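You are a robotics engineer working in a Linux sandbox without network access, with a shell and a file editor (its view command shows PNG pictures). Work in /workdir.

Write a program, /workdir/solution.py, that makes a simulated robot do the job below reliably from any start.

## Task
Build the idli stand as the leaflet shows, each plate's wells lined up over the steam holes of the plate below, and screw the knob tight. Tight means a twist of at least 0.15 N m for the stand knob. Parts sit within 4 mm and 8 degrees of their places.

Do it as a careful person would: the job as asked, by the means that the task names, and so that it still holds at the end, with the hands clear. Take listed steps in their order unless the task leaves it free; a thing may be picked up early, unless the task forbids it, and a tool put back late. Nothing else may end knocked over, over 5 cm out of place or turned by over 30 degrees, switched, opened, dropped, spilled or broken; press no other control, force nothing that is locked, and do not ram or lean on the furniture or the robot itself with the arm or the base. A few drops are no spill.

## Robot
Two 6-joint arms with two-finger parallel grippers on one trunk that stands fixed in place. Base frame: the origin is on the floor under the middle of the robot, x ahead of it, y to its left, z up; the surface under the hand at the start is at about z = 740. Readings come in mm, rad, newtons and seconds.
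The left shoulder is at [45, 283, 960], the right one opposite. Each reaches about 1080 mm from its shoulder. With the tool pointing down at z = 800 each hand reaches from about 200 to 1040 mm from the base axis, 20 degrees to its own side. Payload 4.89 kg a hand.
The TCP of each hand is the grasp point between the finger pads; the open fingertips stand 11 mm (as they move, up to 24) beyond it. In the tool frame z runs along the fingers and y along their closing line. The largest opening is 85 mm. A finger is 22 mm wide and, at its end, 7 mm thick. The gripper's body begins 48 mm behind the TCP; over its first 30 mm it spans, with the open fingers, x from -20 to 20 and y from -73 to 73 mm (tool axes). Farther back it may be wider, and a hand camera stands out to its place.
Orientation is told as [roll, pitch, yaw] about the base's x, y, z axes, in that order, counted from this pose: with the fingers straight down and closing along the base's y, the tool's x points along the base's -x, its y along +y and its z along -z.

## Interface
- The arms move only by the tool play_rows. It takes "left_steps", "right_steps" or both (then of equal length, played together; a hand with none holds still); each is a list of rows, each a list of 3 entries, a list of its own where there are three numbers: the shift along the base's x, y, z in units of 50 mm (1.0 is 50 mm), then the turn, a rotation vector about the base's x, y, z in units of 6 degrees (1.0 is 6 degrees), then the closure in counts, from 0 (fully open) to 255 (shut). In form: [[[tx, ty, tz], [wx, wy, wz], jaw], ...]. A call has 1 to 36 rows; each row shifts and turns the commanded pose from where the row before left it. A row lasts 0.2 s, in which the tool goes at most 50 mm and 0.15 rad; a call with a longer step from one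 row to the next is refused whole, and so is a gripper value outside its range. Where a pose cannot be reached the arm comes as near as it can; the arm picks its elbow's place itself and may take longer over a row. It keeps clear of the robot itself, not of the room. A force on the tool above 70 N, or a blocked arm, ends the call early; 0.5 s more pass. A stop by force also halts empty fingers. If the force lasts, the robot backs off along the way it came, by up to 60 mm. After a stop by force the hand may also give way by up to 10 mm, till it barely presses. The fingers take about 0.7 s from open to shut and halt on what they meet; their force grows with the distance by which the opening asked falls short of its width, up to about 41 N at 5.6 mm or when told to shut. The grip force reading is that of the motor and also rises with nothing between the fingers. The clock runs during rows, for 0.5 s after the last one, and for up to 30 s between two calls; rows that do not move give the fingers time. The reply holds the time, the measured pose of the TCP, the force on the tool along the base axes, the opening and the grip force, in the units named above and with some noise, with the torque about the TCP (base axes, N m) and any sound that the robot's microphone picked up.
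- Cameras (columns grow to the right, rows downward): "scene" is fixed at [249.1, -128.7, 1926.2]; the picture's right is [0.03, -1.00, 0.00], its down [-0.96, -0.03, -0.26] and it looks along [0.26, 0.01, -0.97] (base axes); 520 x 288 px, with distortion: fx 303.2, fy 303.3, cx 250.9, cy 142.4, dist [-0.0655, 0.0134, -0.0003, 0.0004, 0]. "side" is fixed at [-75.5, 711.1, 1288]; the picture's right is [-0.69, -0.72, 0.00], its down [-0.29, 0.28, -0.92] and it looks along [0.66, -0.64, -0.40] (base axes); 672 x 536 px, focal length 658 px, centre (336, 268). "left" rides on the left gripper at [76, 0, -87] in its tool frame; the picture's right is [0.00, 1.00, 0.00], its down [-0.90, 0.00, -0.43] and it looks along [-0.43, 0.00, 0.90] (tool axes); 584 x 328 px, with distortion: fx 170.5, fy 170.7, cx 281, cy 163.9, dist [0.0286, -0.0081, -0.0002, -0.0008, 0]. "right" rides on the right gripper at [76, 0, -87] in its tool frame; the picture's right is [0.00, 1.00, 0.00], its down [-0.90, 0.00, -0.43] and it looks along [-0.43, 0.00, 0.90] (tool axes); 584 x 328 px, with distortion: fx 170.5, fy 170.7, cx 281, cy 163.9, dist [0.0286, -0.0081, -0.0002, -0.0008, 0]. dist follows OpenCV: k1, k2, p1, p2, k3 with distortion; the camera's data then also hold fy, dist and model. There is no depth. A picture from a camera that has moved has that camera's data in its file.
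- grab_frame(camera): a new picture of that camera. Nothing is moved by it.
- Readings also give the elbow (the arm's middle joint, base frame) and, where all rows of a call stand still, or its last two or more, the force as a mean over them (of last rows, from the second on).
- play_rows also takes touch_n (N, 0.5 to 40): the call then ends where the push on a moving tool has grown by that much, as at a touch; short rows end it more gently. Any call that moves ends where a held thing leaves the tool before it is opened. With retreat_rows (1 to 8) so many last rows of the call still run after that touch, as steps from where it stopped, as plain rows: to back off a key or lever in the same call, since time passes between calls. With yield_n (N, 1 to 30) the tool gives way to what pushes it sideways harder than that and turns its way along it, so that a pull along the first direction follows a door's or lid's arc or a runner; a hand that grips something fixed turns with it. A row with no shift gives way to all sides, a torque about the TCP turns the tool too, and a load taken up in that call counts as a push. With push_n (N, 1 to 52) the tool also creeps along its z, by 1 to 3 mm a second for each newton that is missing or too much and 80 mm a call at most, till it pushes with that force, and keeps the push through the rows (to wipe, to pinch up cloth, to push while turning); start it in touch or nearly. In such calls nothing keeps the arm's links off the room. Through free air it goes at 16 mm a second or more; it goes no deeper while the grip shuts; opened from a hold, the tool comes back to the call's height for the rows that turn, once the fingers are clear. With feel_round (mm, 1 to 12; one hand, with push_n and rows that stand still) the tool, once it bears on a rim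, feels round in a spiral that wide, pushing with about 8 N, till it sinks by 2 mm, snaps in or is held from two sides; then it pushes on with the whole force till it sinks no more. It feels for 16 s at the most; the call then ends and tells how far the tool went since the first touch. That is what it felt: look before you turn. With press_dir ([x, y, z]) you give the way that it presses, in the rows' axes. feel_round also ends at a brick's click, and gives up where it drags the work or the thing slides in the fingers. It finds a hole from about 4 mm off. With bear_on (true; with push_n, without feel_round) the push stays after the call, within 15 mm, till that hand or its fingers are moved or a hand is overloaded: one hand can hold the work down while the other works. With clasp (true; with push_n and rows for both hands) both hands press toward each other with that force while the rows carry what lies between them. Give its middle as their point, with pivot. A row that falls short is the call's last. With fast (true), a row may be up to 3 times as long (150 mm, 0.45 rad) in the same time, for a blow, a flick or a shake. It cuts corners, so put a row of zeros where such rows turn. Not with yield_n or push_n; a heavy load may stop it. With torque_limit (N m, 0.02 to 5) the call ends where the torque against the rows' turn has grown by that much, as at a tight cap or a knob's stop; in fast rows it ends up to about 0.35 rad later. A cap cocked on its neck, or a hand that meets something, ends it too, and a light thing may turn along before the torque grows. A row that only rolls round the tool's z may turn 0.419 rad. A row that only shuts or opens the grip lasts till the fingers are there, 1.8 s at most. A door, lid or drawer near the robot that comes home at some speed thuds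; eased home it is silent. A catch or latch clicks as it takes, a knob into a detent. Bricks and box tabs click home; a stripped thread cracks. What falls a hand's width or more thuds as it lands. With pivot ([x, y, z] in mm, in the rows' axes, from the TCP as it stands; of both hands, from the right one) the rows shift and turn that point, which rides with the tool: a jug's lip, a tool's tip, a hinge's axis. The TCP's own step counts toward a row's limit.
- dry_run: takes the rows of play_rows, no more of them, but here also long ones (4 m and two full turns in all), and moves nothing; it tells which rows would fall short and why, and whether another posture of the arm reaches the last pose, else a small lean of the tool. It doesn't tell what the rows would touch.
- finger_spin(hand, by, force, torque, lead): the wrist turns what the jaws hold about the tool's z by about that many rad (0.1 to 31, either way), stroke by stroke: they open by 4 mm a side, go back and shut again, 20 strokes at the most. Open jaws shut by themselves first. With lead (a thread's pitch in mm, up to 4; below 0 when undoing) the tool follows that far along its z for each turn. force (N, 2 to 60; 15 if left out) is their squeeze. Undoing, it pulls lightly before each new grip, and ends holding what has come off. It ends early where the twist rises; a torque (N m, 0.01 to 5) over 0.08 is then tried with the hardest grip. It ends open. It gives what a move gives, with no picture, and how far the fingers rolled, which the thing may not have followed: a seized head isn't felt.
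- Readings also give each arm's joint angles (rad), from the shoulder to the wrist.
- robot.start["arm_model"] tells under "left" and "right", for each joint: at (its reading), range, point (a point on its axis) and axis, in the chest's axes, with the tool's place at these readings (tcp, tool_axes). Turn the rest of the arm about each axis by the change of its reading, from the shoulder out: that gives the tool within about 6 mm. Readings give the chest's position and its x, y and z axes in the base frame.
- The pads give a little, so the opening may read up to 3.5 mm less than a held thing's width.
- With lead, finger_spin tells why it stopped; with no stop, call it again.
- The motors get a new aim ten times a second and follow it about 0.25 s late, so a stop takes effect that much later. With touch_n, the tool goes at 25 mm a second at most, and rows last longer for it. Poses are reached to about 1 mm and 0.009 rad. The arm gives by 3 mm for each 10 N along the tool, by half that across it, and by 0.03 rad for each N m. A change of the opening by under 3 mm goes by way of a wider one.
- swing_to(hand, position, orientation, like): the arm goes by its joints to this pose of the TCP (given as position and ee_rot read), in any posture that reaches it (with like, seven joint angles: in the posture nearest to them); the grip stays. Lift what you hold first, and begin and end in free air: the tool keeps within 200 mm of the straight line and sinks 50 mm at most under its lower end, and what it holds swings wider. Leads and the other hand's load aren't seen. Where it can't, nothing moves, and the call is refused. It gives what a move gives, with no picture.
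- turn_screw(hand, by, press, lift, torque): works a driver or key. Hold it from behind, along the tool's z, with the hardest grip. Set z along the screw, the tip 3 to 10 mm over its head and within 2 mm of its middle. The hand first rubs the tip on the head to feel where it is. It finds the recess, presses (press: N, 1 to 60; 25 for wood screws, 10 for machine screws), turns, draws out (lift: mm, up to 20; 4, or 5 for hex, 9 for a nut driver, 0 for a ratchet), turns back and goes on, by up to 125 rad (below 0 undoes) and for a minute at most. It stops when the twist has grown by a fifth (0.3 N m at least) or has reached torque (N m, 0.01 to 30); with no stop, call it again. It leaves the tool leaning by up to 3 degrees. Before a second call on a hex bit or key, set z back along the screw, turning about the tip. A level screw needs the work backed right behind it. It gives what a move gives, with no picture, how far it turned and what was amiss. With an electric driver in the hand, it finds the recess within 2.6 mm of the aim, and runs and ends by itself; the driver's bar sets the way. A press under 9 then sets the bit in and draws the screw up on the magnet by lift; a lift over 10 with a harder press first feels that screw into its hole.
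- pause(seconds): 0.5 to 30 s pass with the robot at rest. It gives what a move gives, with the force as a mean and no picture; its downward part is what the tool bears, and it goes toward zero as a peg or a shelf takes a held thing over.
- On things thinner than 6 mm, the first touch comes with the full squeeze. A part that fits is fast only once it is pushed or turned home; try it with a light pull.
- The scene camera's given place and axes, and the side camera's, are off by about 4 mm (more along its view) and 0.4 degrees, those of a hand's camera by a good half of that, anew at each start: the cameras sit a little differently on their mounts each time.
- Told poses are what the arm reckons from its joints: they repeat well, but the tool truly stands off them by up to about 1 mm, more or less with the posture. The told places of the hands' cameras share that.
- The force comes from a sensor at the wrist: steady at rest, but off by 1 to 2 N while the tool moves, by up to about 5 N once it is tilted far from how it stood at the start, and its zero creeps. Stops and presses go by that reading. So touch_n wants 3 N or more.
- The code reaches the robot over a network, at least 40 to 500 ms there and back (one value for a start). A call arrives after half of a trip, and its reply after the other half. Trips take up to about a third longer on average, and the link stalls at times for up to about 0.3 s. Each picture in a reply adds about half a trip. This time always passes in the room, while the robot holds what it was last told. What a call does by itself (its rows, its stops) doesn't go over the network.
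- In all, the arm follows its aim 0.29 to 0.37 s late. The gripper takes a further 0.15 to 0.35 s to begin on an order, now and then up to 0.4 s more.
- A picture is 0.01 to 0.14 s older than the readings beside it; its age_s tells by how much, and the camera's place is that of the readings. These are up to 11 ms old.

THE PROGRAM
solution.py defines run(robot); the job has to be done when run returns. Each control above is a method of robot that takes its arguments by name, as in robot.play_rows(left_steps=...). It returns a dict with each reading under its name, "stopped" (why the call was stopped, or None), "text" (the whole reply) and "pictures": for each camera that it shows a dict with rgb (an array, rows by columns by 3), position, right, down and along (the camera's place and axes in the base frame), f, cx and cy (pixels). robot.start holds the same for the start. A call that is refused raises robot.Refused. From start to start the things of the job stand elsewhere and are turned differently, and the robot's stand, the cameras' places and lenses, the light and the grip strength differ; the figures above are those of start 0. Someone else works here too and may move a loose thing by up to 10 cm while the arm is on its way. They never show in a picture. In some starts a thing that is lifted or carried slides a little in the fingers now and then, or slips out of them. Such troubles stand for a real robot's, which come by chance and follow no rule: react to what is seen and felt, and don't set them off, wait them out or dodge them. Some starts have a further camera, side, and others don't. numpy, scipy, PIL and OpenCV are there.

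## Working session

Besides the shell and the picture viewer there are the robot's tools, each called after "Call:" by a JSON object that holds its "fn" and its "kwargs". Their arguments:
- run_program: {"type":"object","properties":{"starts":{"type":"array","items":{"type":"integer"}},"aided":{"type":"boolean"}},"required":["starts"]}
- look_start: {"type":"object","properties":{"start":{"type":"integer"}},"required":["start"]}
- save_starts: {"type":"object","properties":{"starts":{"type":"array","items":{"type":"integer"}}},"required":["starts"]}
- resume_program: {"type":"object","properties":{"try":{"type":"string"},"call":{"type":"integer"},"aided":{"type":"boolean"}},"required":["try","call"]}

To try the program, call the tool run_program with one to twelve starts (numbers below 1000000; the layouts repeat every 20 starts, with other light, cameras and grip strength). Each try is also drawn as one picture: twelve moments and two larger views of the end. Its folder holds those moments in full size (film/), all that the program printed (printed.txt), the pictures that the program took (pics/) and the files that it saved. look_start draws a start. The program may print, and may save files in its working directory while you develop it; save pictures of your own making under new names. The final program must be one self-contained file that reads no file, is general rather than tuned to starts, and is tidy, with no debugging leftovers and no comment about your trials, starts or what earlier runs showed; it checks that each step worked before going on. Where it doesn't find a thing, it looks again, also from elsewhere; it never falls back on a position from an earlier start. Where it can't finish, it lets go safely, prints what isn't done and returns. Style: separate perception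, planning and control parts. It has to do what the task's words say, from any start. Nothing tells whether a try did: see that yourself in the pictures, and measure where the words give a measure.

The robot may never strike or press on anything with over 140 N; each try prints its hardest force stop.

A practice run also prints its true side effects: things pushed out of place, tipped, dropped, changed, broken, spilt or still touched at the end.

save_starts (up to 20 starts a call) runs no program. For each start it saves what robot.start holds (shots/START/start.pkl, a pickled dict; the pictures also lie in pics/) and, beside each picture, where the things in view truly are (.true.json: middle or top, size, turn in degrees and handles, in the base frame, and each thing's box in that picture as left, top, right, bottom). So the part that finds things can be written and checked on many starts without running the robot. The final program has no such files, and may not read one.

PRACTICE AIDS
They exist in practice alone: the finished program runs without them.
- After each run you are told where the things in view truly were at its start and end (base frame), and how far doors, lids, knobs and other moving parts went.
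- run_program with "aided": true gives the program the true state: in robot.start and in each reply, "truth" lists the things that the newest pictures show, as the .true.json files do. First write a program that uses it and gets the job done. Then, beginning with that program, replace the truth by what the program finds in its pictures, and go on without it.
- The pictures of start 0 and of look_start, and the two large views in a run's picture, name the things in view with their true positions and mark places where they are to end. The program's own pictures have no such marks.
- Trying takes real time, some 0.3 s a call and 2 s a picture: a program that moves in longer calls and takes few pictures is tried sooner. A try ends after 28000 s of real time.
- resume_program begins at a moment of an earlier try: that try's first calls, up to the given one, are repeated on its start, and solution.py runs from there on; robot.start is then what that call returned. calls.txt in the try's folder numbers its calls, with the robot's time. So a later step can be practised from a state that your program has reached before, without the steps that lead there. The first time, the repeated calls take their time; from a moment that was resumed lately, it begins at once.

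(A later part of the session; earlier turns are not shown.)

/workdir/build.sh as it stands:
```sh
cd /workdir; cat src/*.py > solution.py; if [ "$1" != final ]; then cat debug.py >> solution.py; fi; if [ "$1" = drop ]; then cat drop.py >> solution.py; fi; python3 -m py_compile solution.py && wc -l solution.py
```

```bash
cd /workdir && sed -n 331,624p src/4_job.py; cat debug.py drop.py
```

```text
    def relocate(self, part, plans):
        if not plans:
            raise Setback(f'the {part.kind.name} lies where no hand can take it')
        plan = self.choose(plans, part.kind)
        usual = part.upright and part.kind in (PLATE, FOOT)
        self.pick(part, self.locate(part, plan.pick) if usual else plan.pick, check=usual)
        self.set_down(plan.put)

    def make_room(self):
        """Moves the foot if the arms can't work at it, and parts that the stand would later get in the way of."""
        world = self.world
        if not stand_is_workable(world):
            print('moving the foot to where both arms can work at it')
            self.relocate(world.stand, plan_stand_move(world))
        for part in list(world.loose):
            plans = part.upright and not can_be_fitted(world, part) and plan_rearranging(world, part)
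            if plans:
                print(f'moving a {part.kind.name} to where it can be fetched')
                if part.kind is not PLATE:
                    self.inspect(part)
                self.relocate(part, plan_rearranging(world, part))

    # ---- Building ------------------------------------------------------------------------------------

    def fit_next(self):
        """Brings the next part of the leaflet's order onto the rod, or into a state from which it can be."""
        world = self.world
        level = len(world.stack)
        kind, seat = BUILD_ORDER[level], world.seat(level)
        parts = sorted((part for part in world.loose if part.kind is kind), key=lambda part: gap(part.middle, seat.position))
        part = next((part for part in parts if part.upright and plan_fitting(world, part, seat, (part,))), parts[0])
        if kind is not PLATE and self.setbacks:
            self.inspect(part)
        plans = part.upright and plan_fitting(world, part, seat, (part,))
        if not plans:
            print(f'moving a {kind.name} to where it can be fetched' if part.upright else f'righting a {kind.name}')
            return self.relocate(part, plan_rearranging(world, part))
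        plan = self.choose(plans, kind)
        if kind is PLATE:
            if self.stand_seen_by != plan.side:
                self.look_at_stand(self.raised(plan.put))
            self.locate(part, plan.pick)
            plans = plan_fitting(world, part, world.seat(level), (part,))
            plan = self.choose([other for other in plans if other.side == plan.side], kind)
        self.pick(part, self.locate(part, plan.pick))
        over = self.raised(plan.put)
        self.travel(beside(world, plan.side, over, self.arm.aim, self.load.hold) if kind is PLATE else over)
        self.check_before_threading()
        self.thread(plan.put)

    def check_before_threading(self):
        """Looks where the stand is, and whether a plate still sits in the fingers as it did."""
        world, load = self.world, self.load
        picture = self.arm.look()
        if load.part.kind is not PLATE:
            return self.find_stand(picture)
        hold = self.held_plate(picture)
        slide = hold and load.hold.inverse() @ hold
        if not hold or np.linalg.norm(slide.place(HUB) - HUB) > 3 or slide.tilt > 0.06:
            raise Setback('the plate has slid in the fingers')
        if np.linalg.norm(slide.place(HUB) - HUB) > 1.8 or abs(slide.yaw) > 0.03:
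            load.hold = hold
        picture.hide((picture.tool @ hold).place(ring(PLATE.radius + 2, RIM_TOP)))
        level = world.top_plate_level()
        kind, expected = (FOOT, world.stand.pose) if level is None else (PLATE, world.seat(level))
        pose, fitting, seen = measure_outline(picture, kind, expected, (5, 3, 2))
        if seen > 0.1 and (fitting < 0.3 or gap(pose.position, expected.position) > 7):
            self.stand_seen_by = None
            raise Setback('the stand is not where it was')

    def seated_tool(self, near):
        """The tool pose, close to this one, at which the load sits on its seat."""
        seat, hold = self.world.seat(len(self.world.stack)), self.load.hold
        yaw = (near @ hold).yaw
        if self.load.part.kind is PLATE:
            yaw += wrap(seat.yaw - yaw, QUARTER)
        return Pose.level(seat.position, yaw) @ hold.inverse()

    def thread(self, near):
        """Lowers the load over the rod until it rests on its seat, and lets go."""
        world, arm, kind = self.world, self.arm, self.load.part.kind
        tool = self.seated_tool(near)
        seat_z = tool.position[2]
        entry_z = seat_z + world.table_z + ROD_TOP - world.seat(len(world.stack)).position[2] - kind.mouth
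        inside_z = entry_z - (5.5 if kind is KNOB else 10)
        arm.move(self.raised(tool), tool.at_height(entry_z + 12), pace=25)
        arm.trim()
        arm.lower(max(entry_z - 14, seat_z - 5), touch=3, pace=2.5)
        if inside_z < arm.height < entry_z + 10:
            arm.feel_for_hole()
        if arm.height > inside_z:
            raise Setback(f'the {kind.name} did not find the rod')
        if arm.height > seat_z + 1.5 and not arm.lower(seat_z - 8, touch=4, pace=5):
            raise Setback(f'the {kind.name} met no seat')
        if arm.height > seat_z + 15:
            raise Setback(f'the {kind.name} stuck on the rod')
        self.left_on_rod = 'seated'
        self.let_go()

    def check_seat(self):
        """Makes sure that the part which left the hand at the rod sits on its seat."""
        world = self.world
        level = len(world.stack)
        kind, before = BUILD_ORDER[level], world.stand.position
        if kind is PLATE:
            there = self.check_plate()
        else:
            self.look_at_stand(self.arm.aim if self.left_on_rod == 'seated' else None)
            there = self.left_on_rod == 'seated' and gap(before, world.stand.position) < 6 or self.feel_seat(kind)
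        self.left_on_rod = None
        if there:
            world.stack.append(kind)
            print(f'{kind.name} fitted, part {level + 1} of {len(BUILD_ORDER)}')

    def feel_seat(self, kind):
        """Whether the fingers find a part of this kind on the next seat."""
        world = self.world
        seat = world.seat(len(world.stack))
        options = grip_options(world, self.arm.side, kind, seat.position, (world.stand,))
        if not options:
            return False
        grip = grip_pose(kind, seat.position, options[0][1])
        self.approach(kind, grip)
        there = self.grasp(kind, grip)
        self.let_go()
        return there

    def check_plate(self):
        """Whether a plate sits on the next seat. If it is askew, it is turned until its wells line up."""
        world, side = self.world, self.arm.side
        for attempt in range(4):
            seat = world.seat(len(world.stack))
            views = [self.arm.aim] + viewing_poses(world, side, world.stand.position, 2)
            pose = next(filter(None, (plate_on_seat(self.look_from(tool), seat) for tool in views)), None)
            if pose is None:
                return False
            world.stand.pose = Pose.level(world.on_table(pose.position), world.stand.pose.yaw)
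            self.stand_seen_by = side
            askew = wrap(pose.yaw - seat.yaw, QUARTER)
            self.dbg = np.degrees(askew)
            if abs(askew) < MOST_ASKEW * (1 + attempt / 2):
                world.stand.pose = world.stand.pose.nudged([0, 0, 0, 0, 0, askew])
                return True
            print(f'turning the plate, which is {np.degrees(askew):.0f} degrees off')
            self.turn_plate(Part(PLATE, Pose.level([*pose.position[:2], seat.position[2]], pose.yaw)), -askew)
        raise Setback('the plate will not line up')

    def turn_plate(self, plate, angle):
        """Lifts a plate just off its seat, turns it and sets it down again."""
        world, arm = self.world, self.arm
        options = [(cost + grip_cost(world, arm.side, PLATE, plate.position, heading + angle, (world.stand,)), heading)
                   for cost, heading in grip_options(world, arm.side, PLATE, plate.position, (world.stand,))]
        cost, heading = min(options, default=(np.inf, 0))
        if not np.isfinite(cost):
            raise Setback('the plate cannot be turned')
        self.pick(plate, grip_pose(PLATE, plate.position, heading), check=False)
        tool = self.seated_tool(grip_pose(PLATE, plate.position, heading + angle))
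        axis = arm.aim.inverse() @ Pose.level(plate.position)
        lifted = arm.aim.shifted(4 * UP)
        turned = wrap(attitude(tool)[2] - attitude(lifted)[2])
        arm.move(*[Pose.level(plate.position + 4 * UP, step) @ axis.inverse() for step in np.linspace(0, turned, 7)])
        arm.lower(tool.position[2] - 6, pace=2.5)
        self.let_go()

    # ---- Screwing the knob down ----------------------------------------------------------------------

    def tighten(self):
        """Screws the knob down stroke by stroke, pressing on it so that the stand can't turn along."""
        world = self.world
        side = screwing_side(world)
        if side is None:
            raise Unfinished('the knob is out of reach')
        self.use(side)
        arm = self.arm
        arm.jaw = JAW_READY
        self.look_at_stand()
        tool = tool_pose(world.stand.position + KNOB_GRIP_HEIGHT * UP, easy_heading(side, world.stand.position), 0)
        self.travel(self.raised(tool))
        if arm.lower(tool.position[2], touch=4, pace=5):
            raise Setback('the fingers met the knob')
        arm.roll(STROKE - arm.roll_position(), 0.41)
        turned, seated = 0.0, False
        while turned < 70:
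            self.grip_knob()
            start = arm.roll_position()
            if seated and self.draw_tight():
                self.tight = True
                arm.set_jaw(JAW_READY)
                return self.rise()
            seated = self.turn_knob(briskly=turned < 26)
            turned += start - arm.roll_position()
            arm.set_jaw(JAW_READY)
            arm.aim = arm.tool
            arm.move(tool_pose([*arm.tool.position[:2], tool.position[2]], attitude(arm.tool)[2], 0))
            arm.roll((STROKE + 0.05 - arm.roll_position()) // KNOB_LOBE * KNOB_LOBE, 0.41)
        raise Unfinished('the knob turns without getting tight')

    def grip_knob(self):
        """Shuts the fingers on the knob so that each pad bears on two lobes; on a single one it would slip."""
        arm = self.arm
        for last in (False, False, True):
            arm.set_jaw(JAW_SHUT)
            if arm.opening < KNOB.radius:
                self.world.stack.pop()
            if not arm.holds(KNOB):
                raise Setback(f'the fingers closed to {arm.opening} mm, which is no knob')
            if arm.opening < KNOB_ACROSS_FLATS + 0.8 or last:
                return
            arm.set_jaw(JAW_READY)
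            arm.roll(-KNOB_LOBE / 2.5, 0.41)

    def turn_knob(self, briskly):
        """Turns the knob as far as the wrist goes; tells whether a rising twist ended that early."""
        arm = self.arm
        pace, push = (0.25, 8) if briskly else (0.08, 20)
        while arm.roll_position() > 0.3 - STROKE:
            if not arm.roll(max(-STROKE - arm.roll_position(), -35.9 * pace), pace, push_n=push, torque_limit=0.18):
                return True
        return False

    def draw_tight(self):
        """Turns the seated knob on in small steps; tells whether it then holds the twist."""
        arm = self.arm
        free, twists = arm.free_twist, []
        for _ in range(25):
            twists.append(arm.press(25, roll=-0.06) - free)
            twist = np.median(twists[-3:])
            if len(twists) >= 3 and twist > TIGHT_AIM:
                break
        print(f'twist on the knob: {twist:.2f} N m')
        return twist > TIGHT_ENOUGH

    # ---- The whole -----------------------------------------------------------------------------------

    def recover(self):
        """Leaves the hand empty and raised after a setback."""
        world, arm, load = self.world, self.arm, self.load
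        at_stand = load and gap((arm.tool @ load.hold).position, world.stand.position) < 60
        if load and arm.opening > load.part.kind.widths[0] - 4 and not self.left_on_rod:
            kind = load.part.kind
            spot = next(world.free_spots(load.part.middle, kind.radius + 10, (load.part,)))
            axes = load.part.pose.axes
            return self.set_down(Part.resting(kind, spot, axes).pose @ load.hold.inverse())
        if at_stand and load.part.kind is BUILD_ORDER[len(world.stack)]:
            self.left_on_rod = 'maybe'
        self.let_go()

    def step(self):
        world = self.world
        if self.left_on_rod:
            self.check_seat()
        elif world.stand is None or any(world.missing(kind) for kind in BUILD_ORDER):
            self.survey()
        elif self.uncalibrated:
            self.calibrate(self.uncalibrated.pop())
        elif len(world.stack) == len(BUILD_ORDER):
            self.tighten()
        else:
            if not world.stack:
                self.make_room()
            self.fit_next()

    def build(self):
        upset = False
        while not self.tight:
            try:
                if upset:
                    self.recover()
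                upset, self.plan = False, None
                self.step()
            except Setback as setback:
                print(f'setback: {setback}')
                if self.plan:
                    self.failed_plans.append(self.plan)
                self.setbacks, upset = self.setbacks + 1, True
                if self.setbacks > MOST_SETBACKS:
                    raise Unfinished('too many setbacks') from setback

    def withdraw(self):
        """Puts down what the hand may hold and takes the arm out of the way."""
        for action in (self.recover, self.let_go, self.rest) if self.load else (self.let_go, self.rest):
            with suppress(Setback):
                action()


def run(robot):
    builder = Builder(robot)
    try:
        builder.build()
        print('the stand is built and its knob is tight')
    except Unfinished as reason:
        todo = [kind.name for kind in BUILD_ORDER[len(builder.world.stack):]]
        print(f"not done ({reason}): {'fitting ' + ', '.join(todo) + ' and ' if todo else ''}tightening the knob")
    builder.withdraw()


# ---------------- practice-only logging ----------------
import pickle, time, traceback
np.set_printoptions(suppress=True, precision=1, linewidth=200)
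_LOG = open('log.txt', 'w'); _S = {'clock': 0, 'depth': 0, 'truth': None, 'n': 0, 'pics': [], 'stack': [], 'b': None}
def _log(*a):
    print(f"{_S['n']:3d} {_S['clock']:6.1f} " + ' ' * _S['depth'], *a, file=_LOG); _LOG.flush()
def _fmt(v):
    if isinstance(v, Part):
        if v.upright: return f'{v.kind.name}{v.position}y{np.degrees(v.pose.yaw):.1f}'
        return f'{v.kind.name}{v.middle}T{np.degrees(v.pose.tilt):.0f}a{np.degrees(axis_heading(v) or 0):.0f}'
    if isinstance(v, Pose): return f'{v.position}h{np.degrees(attitude(v)[2]):.0f}l{-np.degrees(attitude(v)[1]):.0f}'
    if isinstance(v, Kind): return v.name
    if isinstance(v, (float, np.floating)): return f'{v:.2f}'
    if isinstance(v, (list, Picture)): return '..'
    return str(v)
def _near(kind, pos):
    if not _S['truth']: return ''
    c = [t for t in _S['truth'] if kind.name in t['name']]
    if not c: return ''
    t = min(c, key=lambda t: np.linalg.norm(np.array(t['centre']) - pos))
    return f" TRUE {t['centre']} y{t['yaw']} t{t['tilt']}"
class _Robot:
    def __init__(s, r): s._r = r; s.start = r.start; s.Refused = r.Refused
    def __getattr__(s, name):
        f = getattr(s._r, name)
        def call(**k):
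            rep = f(**k); _S['n'] += 1
            _S['clock'] = rep.get('clock', _S['clock'])
            if rep.get('truth'): _S['truth'] = rep['truth']
            if name == 'play_rows':
                d = 'left' if 'left_steps' in k else 'right'
                opt = {a: b for a, b in k.items() if 'steps' not in a}
                extra = {a[:60]: str(v)[:90] for a, v in rep.items() if not a.startswith(('left_', 'right_', 'chest', 'right joints', 'left joints', 'stopped')) and a not in ('text', 'truth', 'pictures', 'clock')}
                if opt or rep['stopped'] or extra or len(k[d + '_steps']) == 1:
                    _log('.', d[0], len(k[d + '_steps']), opt or '', rep[d + '_position'], 'F', rep[d + '_force'], 'Mz', rep[d + '_moment'][2], 'o', rep[d + '_opening'], 'q6', rep[d + '_joint angles'][-1], str(rep['stopped'] or '')[:70], extra or '')
            if name == 'dry_run' and 'every row is in reach' not in rep: _log('dry', rep['text'][:300])
            return rep
        return call
def _wrap(name):
    f = getattr(Builder, name)
    def g(self, *a, **k):
        _S['b'] = self
        _log(name, self.arm.side[0], *[_fmt(v) for v in a]); _S['depth'] += 1; _S['stack'].append(name)
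        try: r = f(self, *a, **k)
        except Setback as e:
            if not hasattr(e, 'told'): _log('!!', e); e.told = 1
            raise
        except Unfinished:
            _log('  truth', [(t['name'][-6:], t['centre'], t['tilt']) for t in _S['truth'] or []]); raise
        finally: _S['depth'] -= 1; _S['stack'].pop()
        w = self.world
        if name == 'survey': _log('  =', w.bounds, w.leaflet and (w.leaflet.position, round(np.degrees(w.leaflet.yaw))), _fmt(w.stand), *[_fmt(p) for p in w.loose])
        if name == 'calibrate': _log('  = table', round(w.table_z, 2), 'mount', self.arm.mount[:3], np.degrees(self.arm.mount[3:]) * 10)
        if name in ('locate', 'inspect'): _log('  =', _fmt(a[0]), _near(a[0].kind, a[0].position), getattr(self, 'dbg', ''))
        if name == 'find_stand': _log('  =', _fmt(w.stand), _near(FOOT, w.stand.position))
        if name in ('pick', 'check_before_threading') and self.load:
            p = self.arm.tool @ self.load.hold
            _log('  = hold', self.load.hold.position, 'at', p.position, f'y{np.degrees(p.yaw):.1f} t{np.degrees(p.tilt):.1f}', _near(self.load.part.kind, p.position), getattr(self, 'dbg', ''))
        if name in ('check_plate', 'feel_seat'): _log('  =', r, getattr(self, 'dbg', ''), _fmt(w.stand), _near(PLATE, w.seat(len(w.stack)).position + 12 * UP))
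        self.dbg = ''
        return r
    setattr(Builder, name, g)
for _n in 'survey calibrate locate inspect find_stand look_at_stand pick set_down relocate fit_next check_before_threading thread check_seat check_plate feel_seat turn_plate tighten recover let_go find_fallen_plate'.split():
    if hasattr(Builder, _n): _wrap(_n)
_look = Arm.look
def _look2(self):
    p = _look(self); b = _S['b']
    _S['pics'].append(dict(n=_S['n'], tag='/'.join(_S['stack']), side=self.side, tool=(self.tool.position, self.tool.axes), opening=self.opening, mount=self.mount, truth=_S['truth'], table=b.world.table_z,
                           level=len(b.world.stack), load=b.load and (b.load.part.kind.name, b.load.hold.position, b.load.hold.axes), stand=b.world.stand and (b.world.stand.position, b.world.stand.pose.yaw),
                           loose=[(q.kind.name, q.pose.position, q.pose.axes) for q in b.world.loose], leaflet=b.world.leaflet and (b.world.leaflet.position, b.world.leaflet.yaw), bounds=b.world.bounds,
                           data={k: v for k, v in p.data.items() if k != 'rgb'}, png=cv2.imencode('.png', p.data['rgb'])[1]))
    _log('pic', len(_S['pics']) - 1)
    return p
Arm.look = _look2
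_run = run
def run(robot):
    t = time.time()
    try: _run(_Robot(robot))
    except Exception:
        print(traceback.format_exc()[-900:]); raise
    finally:
        pickle.dump(_S['pics'], open('looks.pkl', 'wb')); print('real s', int(time.time() - t), 'clock', _S['clock'])


# ---------------- practice-only drop test ----------------
_D = {'rng': None, 'levels': set(), 'seen': [], 'dropped': None}
DROP_P = {SPACER: 0.7, PLATE: 0.7, KNOB: 1.0}; DROP_FROM = 0.25
_travel = Builder.travel
def _travel2(self, goal):
    if _D['rng'] is None: _D['rng'] = np.random.default_rng(int(abs(self.arm.robot.start['left_position'][0] * 10 + self.arm.robot.start['right_position'][1] * 1000)))
    level = len(self.world.stack)
    if self.load and _S['stack'] == ['fit_next'] and level not in _D['levels']:
        _D['levels'].add(level)
        if _D['rng'].random() < DROP_P[self.load.part.kind]:
            arm = self.arm; self.rise()
            plate = self.load.hold if self.load.part.kind is PLATE else None
            route = next(plan_routes(self.world, arm.side, arm.aim, goal, plate))
            if plate is not None: route = route + blend(arm.side, goal, self.raised(self.plan.put), 25)
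            route = route + route[-1:] * 4
            k = max(0, int(_D['rng'].uniform(DROP_FROM, 1.0) * (len(route) - 3)) - 1)
            rows = arm.rows(route)[:k + 4][:36]
            for r in rows[k:]: r[2] = 90
            arm.read(arm.robot.play_rows(**{f'{arm.side}_steps': rows})); arm.aim = arm.tool
            arm.set_jaw(JAW_SHUT); _D['dropped'] = self.load.part.kind
            _log('FORCED DROP', self.load.part.kind.name, 'level', level, route[k].position, 'to stand', int(gap(route[k].position, self.world.stand.position)))
            raise Slip('forced')
    return _travel(self, goal)
Builder.travel = _travel2
_look3 = Arm.look
def _look4(self):
    p = _look3(self); _D['seen'] += _S['truth'] or []; return p
Arm.look = _look4
_survey = Builder.survey
def _survey2(self):
    _D['seen'] = []
    try: _survey(self)
    finally:
        if _D['dropped']:
            T = list({tuple(t['centre']): t for t in _D['seen']}.values()); w = self.world; foot = [t for t in T if 'foot' in t['name']]
            odd = [t for t in foot if t['tilt'] > 1]
            for t in T:
                c = np.array(t['centre'], float)
                if 'foot' in t['name'] or 'leaflet' in t['name'] or foot and gap(c, foot[0]['centre']) < 4: continue
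                near = min([gap(c, o['centre']) for o in T if o is not t and ('plate' in o['name'] or 'foot' in o['name']) and gap(c, o['centre']) > 2] + [999])
                if 'plate' in t['name'] and (t['tilt'] > 1 or c[2] != 754 or near < 190) or 'plate' not in t['name'] and (c[2] > 756 or near < 125): odd.append(t); t['near'] = int(near)
            _log('OUTCOME', _D['dropped'].name, [(t['name'][-6:], t['centre'], t['tilt'], t.get('near')) for t in odd] or 'plain', 'stand', foot and foot[0]['centre'], len(T))
            _D['dropped'] = None
            for t in odd[:2]:
                spot = w.on_table(t['centre']); views = {side: viewing_poses(w, side, spot, 4) for side in SIDES}
                with suppress(Setback):
                    self.use(max(SIDES, key=lambda side: spread(views[side]))); _S['stack'].append('odd')
                    try:
                        for tool in views[self.arm.side]: self.look_from(tool)
                    finally: _S['stack'].pop()
Builder.survey = _survey2
def _tighten(self): self.tight = True
Builder.tighten = _tighten
MOST_SETBACKS = 18
```

```bash
cd /workdir && cat dev.py t15.py t17.py t18.py
```

```text
import json,glob,pickle,sys,time
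import numpy as np, cv2
np.set_printoptions(suppress=True,precision=2,linewidth=200)
exec(''.join(open(f).read() for f in sorted(glob.glob('/workdir/src/*.py'))))
_a=np.radians(25.36)
CAM=Pose(np.array([76,0,-87.]),np.column_stack([[0,1,0],[-np.cos(_a),0,-np.sin(_a)],[-np.sin(_a),0,np.cos(_a)]]))
def pic(path,opening=42,mount=np.zeros(6)):
    c=json.load(open(path.replace('.png','.json'))); c['rgb']=cv2.imread(path)[:,:,::-1].copy()
    told=Pose(np.array(c['position']),np.column_stack([c['right'],c['down'],c['along']]))
    return Picture(c,told@CAM.inverse(),opening,np.array(mount,float))
def truth(s):
    th={}
    for f in glob.glob(f'/workdir/shots/{s%20}/pics/*.true.json'):
        for t in json.load(open(f))['things']: th[(t['name'],tuple(t['centre']))]=t
    return list(th.values())
def tile(ims,out,cols):
    H=max(i.shape[0] for i in ims); W=max(i.shape[1] for i in ims)
    ims=[cv2.copyMakeBorder(np.ascontiguousarray(i),0,H-i.shape[0],0,W-i.shape[1],0) for i in ims]
    while len(ims)%cols: ims.append(np.zeros_like(ims[0]))
    cv2.imwrite(out,np.vstack([np.hstack(ims[i:i+cols]) for i in range(0,len(ims),cols)]))
def looks(run):
    f=glob.glob(f'/workdir/runs/{run}*/looks.pkl')[0]; out=[]
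    for d in pickle.load(open(f,'rb')):
        data=dict(d['data']); data['rgb']=cv2.imdecode(d['png'],1)
        p=Picture(data,Pose(*d['tool']),d['opening'],d['mount']); p.d=d; out.append(p)
    return out
def show(ps,out='pics/a.png',cols=3,crop=None,scale=1,labels=None):
    ims=[]
    for i,p in enumerate(ps):
        im=getattr(p,'im',None)
        if im is None: im=p.data['rgb'][:,:,::-1].copy()
        if crop: im=im[crop[1]:crop[3],crop[0]:crop[2]]
        im=cv2.resize(im,None,fx=scale,fy=scale,interpolation=cv2.INTER_CUBIC)
        cv2.putText(im,labels[i] if labels else f"{p.d['n']} {p.d['side'][0]} {p.d['tag'][-26:]}",(4,14),0,0.45,(0,255,255)); ims.append(im)
    tile(ims,out,cols)
from dev import *
from itertools import permutations
from scipy.cluster.hierarchy import fclusterdata
ANY_WAY=np.zeros(6)
def spots3(picture, plate, half, least):
    step = 0.75
    points = grid(half, step) + SHEET_TOP * UP
    seen, green = picture.sample(plate.place(points), picture.green)
    shade = np.log(np.maximum(green, 0) + 15)
    xx, xy, yy = (ndimage.gaussian_filter(shade, 2.2, order=order) for order in ((2, 0), (1, 1), (0, 2)))
    hollow = 2.2 ** 2 * ((xx + yy) / 2 - np.hypot((xx - yy) / 2, xy)) * ndimage.binary_erosion(seen, iterations=4)
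    return plate.place(np.reshape([points[i,j] for i,j in summits(hollow,least,7)],(-1,3)))
def find_plates(picture, centre, least=0.045):
    spots = spots3(picture, Pose.level(centre + 15 * UP), 230, least)
    if len(spots) < 12: return []
    labels = fclusterdata(spots, 18, 'distance')
    groups = [spots[labels == label].mean(0) for label in np.unique(labels) if 4 <= np.sum(labels == label) <= 8]
    corners = HOLES.reshape(4, 6, 3).mean(1)[:3]
    pixels = picture.project(spots)
    guesses = []
    for trio in permutations(groups, 3):
        a,b,c=trio
        if np.cross(b - a, c - b)[2] < 0 or max(gap(a, b), gap(b, c)) > 190: continue
        rays = picture.camera.inverse().place(trio)
        _, turns, shifts = cv2.solveP3P(corners, rays[:, :2] / rays[:, 2:], np.eye(3), None, cv2.SOLVEPNP_AP3P)
        for vector, shift in zip(turns, shifts):
            if not np.all(np.isfinite(shift)): continue
            pose = picture.camera @ Pose(shift.ravel(), turn(vector.ravel()))
            if pose.tilt < 1.25 and -20 < pose.position[2] - centre[2] < 150:
                guesses.append((len(match_holes(picture, pose, pixels, 3.0)[0]), pose))
    plates = []
    for count, guess in sorted(guesses, key=lambda g: -g[0])[:12]:
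        if count>=12 and all(np.linalg.norm(guess.position - p.position) > 25 for _, p in plates):
            found = measure_plate(picture, guess, 5, ANY_WAY)
            if found and len(found[1]) >= 15: plates.append((len(found[1]), found[0]))
    return plates,len(spots),len(groups)
if __name__=='__main__':
  for s in (40,41,42,43,44,46,47,50,52,53):
    for p in [p for p in looks(f'017_start{s}') if 'odd' in p.d['tag']][-8:]:
        t=time.time(); r=find_plates(p,np.array([*p.tool.position[:2],740]))
        if not r: print(s,p.d['n'],'-'); continue
        T=[t for t in p.d['truth'] if 'plate' in t['name']]; out=''
        for n,q in r[0]:
            m=q.place(14*UP); tt=min(T,key=lambda t:np.linalg.norm(t['centre']-m))
            out+=f" | {n} e{(m-tt['centre']).round(0)} t{np.degrees(q.tilt):.0f}/{tt['tilt']}"
        near=[t['tilt'] for t in T if gap(np.array(t['centre']),p.tool.position)<150]
        print(s,p.d['n'],r[1:],near,out,f'{time.time()-t:.1f}')
from t15 import *
WELLS=50*unit(QUARTER*np.arange(4)); WELL_RADIUS=33.0
def floor_height(kind, points):
    if kind is FOOT: return np.full(points.shape[:-1], RING_TOP / 2)
    inside = gap(points[..., None, :], WELLS).min(-1)
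    return np.minimum(SHEET_TOP, 2 + (SHEET_TOP - 2) * (inside / WELL_RADIUS) ** 2)
def own_edges(kind):
    angles = np.radians(np.arange(0, 360, 0.5))
    if kind is FOOT:
        rings = [circle(r, z, angles)[0] for r in (FOOT.radius, RING_INNER, 14) for z in (0, RING_TOP)]
        spoke = np.array([(x, y, z) for x in range(-66, 67) for y in (-SPOKE_HALF_WIDTH, SPOKE_HALF_WIDTH) for z in (0, RING_TOP)])
        return np.vstack([*rings, spoke, spoke[:, [1, 0, 2]]])
    rings = [circle(r, z, angles)[0] for r, z in ((92, RIM_TOP), (89, RIM_TOP), (86, SHEET_TOP))]
    return np.vstack([*rings, *(circle(WELL_RADIUS, SHEET_TOP, angles)[0] + well for well in WELLS), *(ring(1.5, 0) + hole for hole in HOLES)])
def clutter(picture, support, kind, middles, cap=0.12):
    edges = ndimage.gaussian_gradient_magnitude(np.log(picture.green + 15), 0.7)
    known = np.zeros(edges.shape, np.uint8)
    for pixel in np.rint(picture.project(support.pose.place(own_edges(support.kind)))).astype(int):
        cv2.circle(known, pixel, 2, 1, -1)
    free = picture.clear * (1 - known)
    size = 0.8 * kind.radius * picture.data['f'] / np.linalg.norm(support.position - picture.camera.position)
    amount, share = (ndimage.gaussian_filter(image, size) for image in (np.minimum(edges, cap) * free, free))
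    picture.dbg = np.minimum(edges, cap) * free / cap
    seen, amount, share = picture.sample(middles, amount, share)
    return amount / (share + 0.25), seen
def search(pictures, support, kind):
    points = grid(support.kind.radius + 4, 1.0)
    middles = support.pose.place(points + (floor_height(support.kind, points) + kind.radius)[..., None] * UP)
    maps, seen = map(np.array, zip(*[clutter(p, support, kind, middles) for p in pictures]))
    score = np.exp(np.sum(seen * np.log(maps.clip(1e-3)), 0) / np.maximum(seen.sum(0), 1)) * (seen.sum(0) >= 2)
    r = gap(points, np.zeros(3))
    score *= (r < support.kind.radius + (3 if support.kind is FOOT else -12)) & (r > 20)
    best = np.unravel_index(score.argmax(), score.shape)
    second = (score * (gap(middles, middles[best]) > 28)).max()
    return middles[best], score.max(), second
if __name__=='__main__':
  ims=[]
  for s,k,kind in ((46,0,PLATE),(46,8,PLATE),(52,0,PLATE),(43,0,FOOT),(44,0,FOOT),(49,0,FOOT),(44,4,PLATE),(48,0,FOOT),(42,0,FOOT),(40,0,PLATE),(43,8,PLATE),(46,4,PLATE)):
    L=[p for p in looks(f'017_start{s}') if 'odd' in p.d['tag']][k:k+4]
    T=list({tuple(t['centre']):t for p in L for t in p.d['truth']}.values())
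    st=np.array(L[0].d['stand'][0]); mid=np.mean([p.tool.position for p in L],0)
    if kind is FOOT: pose=next(filter(None,(measure(p,FOOT,st) for p in L)))
    else: pose=max([q for p in L for q in (find_plates(p,np.array([*mid[:2],740])) or [[]])[0] if gap(q[1].position,mid)<110],key=lambda q:q[0])[1]
    if gap(pose.position,st)<15: st=np.array([*pose.position[:2],740])
    for p in L:
        p.hide(st+np.vstack([ring(5,0 if kind is FOOT else 45),ring(5,ROD_TOP+2)]))
        p.hide(pose.place(np.vstack([ring(15,4),ring(15,8)]) if kind is FOOT else np.vstack([ring(11,17),ring(11,29)])))
    t=time.time(); m,a,b=search(L,Part(kind,pose),SPACER)
    tt=min([t for t in T if 'spacer' in t['name']],key=lambda t:np.linalg.norm(t['centre']-m))
    print(s,k,kind.name,f'{a:.4f} {b:.4f}',(m-tt['centre']).round(0),f'{time.time()-t:.1f}')
    for p in L[:2]:
        p.im=cv2.cvtColor((p.dbg*255).astype(np.uint8),cv2.COLOR_GRAY2BGR); cv2.circle(p.im,p.project(m).astype(int),9,(0,0,255)); ims.append(p)
  show(ims,'pics/a.png',6,crop=(170,0,400,170),scale=1.3)
from t17 import *
CAP=float(sys.argv[1]); SIG=float(sys.argv[2]); DIL=int(sys.argv[3])
class Edges:
    def __init__(self, picture, support):
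        self.picture = picture
        shade = np.log(picture.green + 15)
        free = picture.clear.copy()
        for pixel in np.rint(picture.project(support.pose.place(own_edges(support.kind)))).astype(int):
            cv2.circle(free, pixel, DIL, 0, -1)
        shade = shade - 0.8*ndimage.gaussian_filter(shade, 2.5)
        self.maps = np.dstack([free * ndimage.gaussian_filter(shade, SIG, order=order) for order in ((0, 1), (1, 0))] + [free])
    def along_outline(self, corners, middles):
        """For a convex body put at each of these nearby places: the sum of the edges along its outline, and its share in view."""
        centre = middles.mean(0)
        hull = cv2.convexHull(self.picture.project(centre + corners).astype(np.float32))[:, 0]
        hull = np.vstack([hull, hull[:1]])
        lengths = np.append(0, np.cumsum(np.linalg.norm(np.diff(hull, axis=0), axis=1)))
        points = np.column_stack([np.interp(np.linspace(0, lengths[-1], 33), lengths, column) for column in hull.T])
        along = np.diff(points, axis=0)
        normals = along[:, ::-1] * (1, -1) / np.linalg.norm(along, axis=1, keepdims=True)
        pixels = (points[:-1] + along / 2) + (self.picture.project(middles) - self.picture.project(centre))[:, None]
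        values = cv2.remap(self.maps, pixels.astype(np.float32), None, cv2.INTER_LINEAR)
        return np.minimum(np.abs((values[..., :2] * normals).sum(-1)) / CAP, 1).mean(1), values[..., 2].mean(1)
def search(pictures, support, kind):
    views = [Edges(p, support) for p in pictures]
    body = np.vstack([ring(9, -10), ring(9, 10)])
    res = []
    cells = grid(90, 18).reshape(-1, 3); r = gap(cells, np.zeros(3))
    for cell in cells[(r > 15) & (r < 88)]:
        points = cell + grid(9, 1.5).reshape(-1, 3)
        middles = support.pose.place(points + (floor_height(support.kind, points) + kind.radius)[..., None] * UP)
        best=[]
        for axes in [np.eye(3)] + [turn(QUARTER * unit(a)) for a in np.radians(np.arange(0, 180, 15))]:
            amount, share = np.sum([v.along_outline(body @ axes.T, middles) for v in views], axis=0)
            score = amount / (share + 0.25 * len(views))
            best.append((score.max(), tuple(middles[score.argmax()])))
        res.append(max(best))
    res.sort(reverse=True); m=np.array(res[0][1])
    return m, res[0][0], next(s for s,p in res if gap(np.array(p),m)>28)
if __name__=='__main__':
  for s,k,kind in ((46,0,PLATE),(46,8,PLATE),(52,0,PLATE),(43,0,FOOT),(44,0,FOOT),(49,0,FOOT),(44,4,PLATE),(48,0,FOOT),(42,0,FOOT),(40,0,PLATE),(43,8,PLATE),(46,4,PLATE)):
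    L=[p for p in looks(f'017_start{s}') if 'odd' in p.d['tag']][k:k+4]
    T=list({tuple(t['centre']):t for p in L for t in p.d['truth']}.values())
    st=np.array(L[0].d['stand'][0]); mid=np.mean([p.tool.position for p in L],0)
    if kind is FOOT: pose=next(filter(None,(measure(p,FOOT,st) for p in L)))
    else: pose=max([q for p in L for q in (find_plates(p,np.array([*mid[:2],740])) or [[]])[0] if gap(q[1].position,mid)<110],key=lambda q:q[0])[1]
    if gap(pose.position,st)<15: st=np.array([*pose.position[:2],740])
    for p in L:
        p.hide(st+np.vstack([ring(5,0 if kind is FOOT else 45),ring(5,ROD_TOP+2)]))
        p.hide(pose.place(np.vstack([ring(15,4),ring(15,8)]) if kind is FOOT else np.vstack([ring(11,17),ring(11,29)])))
    t=time.time(); m,a,b=search(L,Part(kind,pose),SPACER)
    tt=min([t for t in T if 'spacer' in t['name']],key=lambda t:np.linalg.norm(t['centre']-m))
    print(s,k,kind.name,f'{a:.2f} {b:.2f}',(m-tt['centre']).round(0),f'{time.time()-t:.1f}')
```

```bash
cd /workdir && cp -r src src_017 && sh build.sh final
```

```text
1752 solution.py
```

Call:
{"fn": "run_program", "kwargs": {"starts": [65,71], "aided": false}}

```text
start 65: the program ran to its end; ended at 504 s after 331 calls; force stops 0; side effects: none; picture: runs/018_start65/film.png
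truly, at the start (base frame, mm): idli stand foot middle [926.0, 159.0, 811.0], turned -174.0 degrees; spacer middle [849.0, -464.0, 750.0], turned 112.0 degrees; four-well plate middle [572.0, 84.0, 754.0], turned -116.0 degrees; spacer middle [722.0, -301.0, 750.0], turned 131.0 degrees; four-well plate middle [680.0, -488.0, 754.0], turned 49.0 degrees; spacer middle [494.0, -274.0, 750.0], turned -19.0 degrees; four-well plate middle [859.0, 393.0, 754.0], turned 91.0 degrees; stand knob middle [800.0, -26.0, 753.0], turned 154.0 degrees
truly, at the end (base frame, mm): idli stand foot middle [893.0, 152.0, 811.0], turned -174.0 degrees; spacer middle [849.0, -464.0, 750.0], turned 112.0 degrees; four-well plate middle [863.0, 49.0, 772.0], turned -114.0 degrees; spacer middle [893.0, 153.0, 758.0], turned -89.0 degrees; four-well plate middle [627.0, -414.0, 754.0], turned 46.0 degrees; spacer middle [893.0, 152.0, 799.0], turned 21.0 degrees; four-well plate middle [893.0, 153.0, 775.0], turned 94.0 degrees; stand knob middle [805.0, -36.0, 754.0], turned 149.0 degrees
moving the foot to where both arms can work at it
setback: a part slipped out of the left hand
righting a spacer
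spacer fitted, part 1 of 7
plate fitted, part 2 of 7
spacer fitted, part 3 of 7
setback: the plate has slid in the fingers
setback: a part slipped out of the left hand
not done (not found: plate): fitting plate, spacer, plate, knob and tightening the knob

start 71: the program ran to its end; ended at 677 s after 401 calls; force stops 0; side effects: none; picture: runs/018_start71/film.png
truly, at the start (base frame, mm): idli stand foot middle [498.0, -68.0, 811.0], turned -85.0 degrees; spacer middle [491.0, -460.0, 750.0], turned 156.0 degrees; four-well plate middle [427.0, 157.0, 754.0], turned 95.0 degrees; spacer middle [282.0, -443.0, 750.0], turned -179.0 degrees; four-well plate middle [466.0, -330.0, 754.0], turned 8.0 degrees; spacer middle [630.0, -437.0, 750.0], turned 81.0 degrees; four-well plate middle [759.0, -3.0, 754.0], turned -13.0 degrees; stand knob middle [699.0, -508.0, 753.0], turned -8.0 degrees; leaflet middle [830.0, -363.0, 873.0], turned -90.0 degrees
truly, at the end (base frame, mm): idli stand foot middle [504.0, -65.0, 811.0], turned -87.0 degrees; spacer middle [504.0, -65.0, 798.0], turned -113.0 degrees; four-well plate middle [504.0, -65.0, 774.0], turned 93.0 degrees; spacer middle [504.0, -65.0, 838.0], turned -33.0 degrees; four-well plate middle [504.0, -65.0, 814.0], turned 48.0 degrees; spacer middle [504.0, -65.0, 758.0], turned 58.0 degrees; four-well plate middle [504.0, -65.0, 854.0], turned 4.0 degrees; stand knob middle [504.0, -65.0, 881.0], turned -55.0 degrees
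spacer fitted, part 1 of 7
plate fitted, part 2 of 7
spacer fitted, part 3 of 7
plate fitted, part 4 of 7
setback: the spacer is no longer under the hand
setback: a spacer is not where it was
spacer fitted, part 5 of 7
plate fitted, part 6 of 7
knob fitted, part 7 of 7
twist on the knob: 0.33 N m
the stand is built and its knob is tight
```

View /workdir/runs/018_start65/film.png

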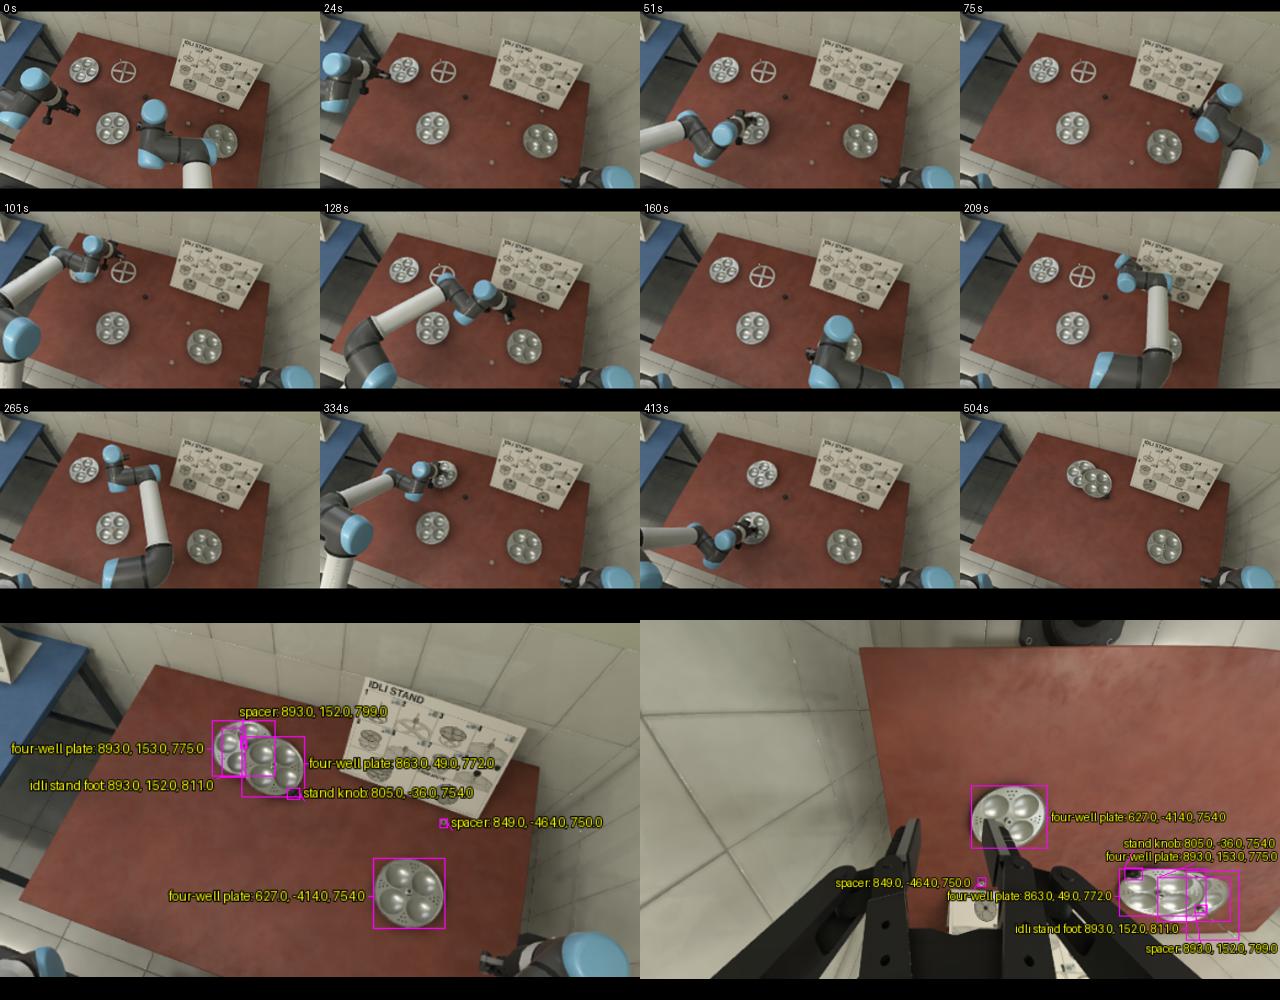

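```bash
cd /workdir && ls runs/018_start65 && tail -n 60 runs/018_start65/calls.txt | cut -c1-220; nproc; free -g
```

```text
calls.txt
film
film.png
pics
printed.txt
solution.py
272 430.0 s play_rows
273 430.3 s grab_frame
274 430.8 s dry_run
275 432.7 s play_rows
276 433.0 s grab_frame
277 433.5 s dry_run
278 435.3 s play_rows
279 435.7 s grab_frame
280 436.3 s dry_run
281 439.2 s play_rows
282 439.5 s dry_run
283 442.0 s play_rows
284 442.6 s grab_frame
285 443.0 s dry_run
286 445.0 s play_rows
287 445.3 s grab_frame
288 445.8 s dry_run
289 447.6 s play_rows
290 447.9 s grab_frame
291 451.8 s dry_run
292 454.6 s play_rows
293 455.1 s grab_frame
294 455.5 s dry_run
295 457.5 s play_rows
296 457.8 s grab_frame
297 458.2 s dry_run
298 460.0 s play_rows
299 460.2 s grab_frame
300 460.7 s dry_run
301 464.2 s play_rows
302 464.5 s grab_frame
303 464.9 s dry_run
304 466.9 s play_rows
305 467.3 s grab_frame
306 467.7 s dry_run
307 469.4 s play_rows
308 469.7 s grab_frame
309 470.2 s dry_run
310 472.5 s play_rows
311 472.8 s dry_run
312 476.4 s play_rows
313 476.7 s grab_frame
314 477.2 s dry_run
315 479.2 s play_rows
316 479.5 s grab_frame
317 480.0 s dry_run
318 481.8 s play_rows
319 482.1 s grab_frame
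320 482.6 s dry_run
321 486.1 s play_rows
322 486.4 s grab_frame
323 486.8 s dry_run
324 488.8 s play_rows
325 489.1 s grab_frame
326 489.5 s dry_run
327 491.2 s play_rows
328 491.5 s grab_frame
329 500.7 s play_rows
330 501.0 s dry_run
331 503.4 s play_rows
2
               total        used        free      shared  buff/cache   available
Mem:               3           0           3           0           0           3
Swap:              0           0           0
```

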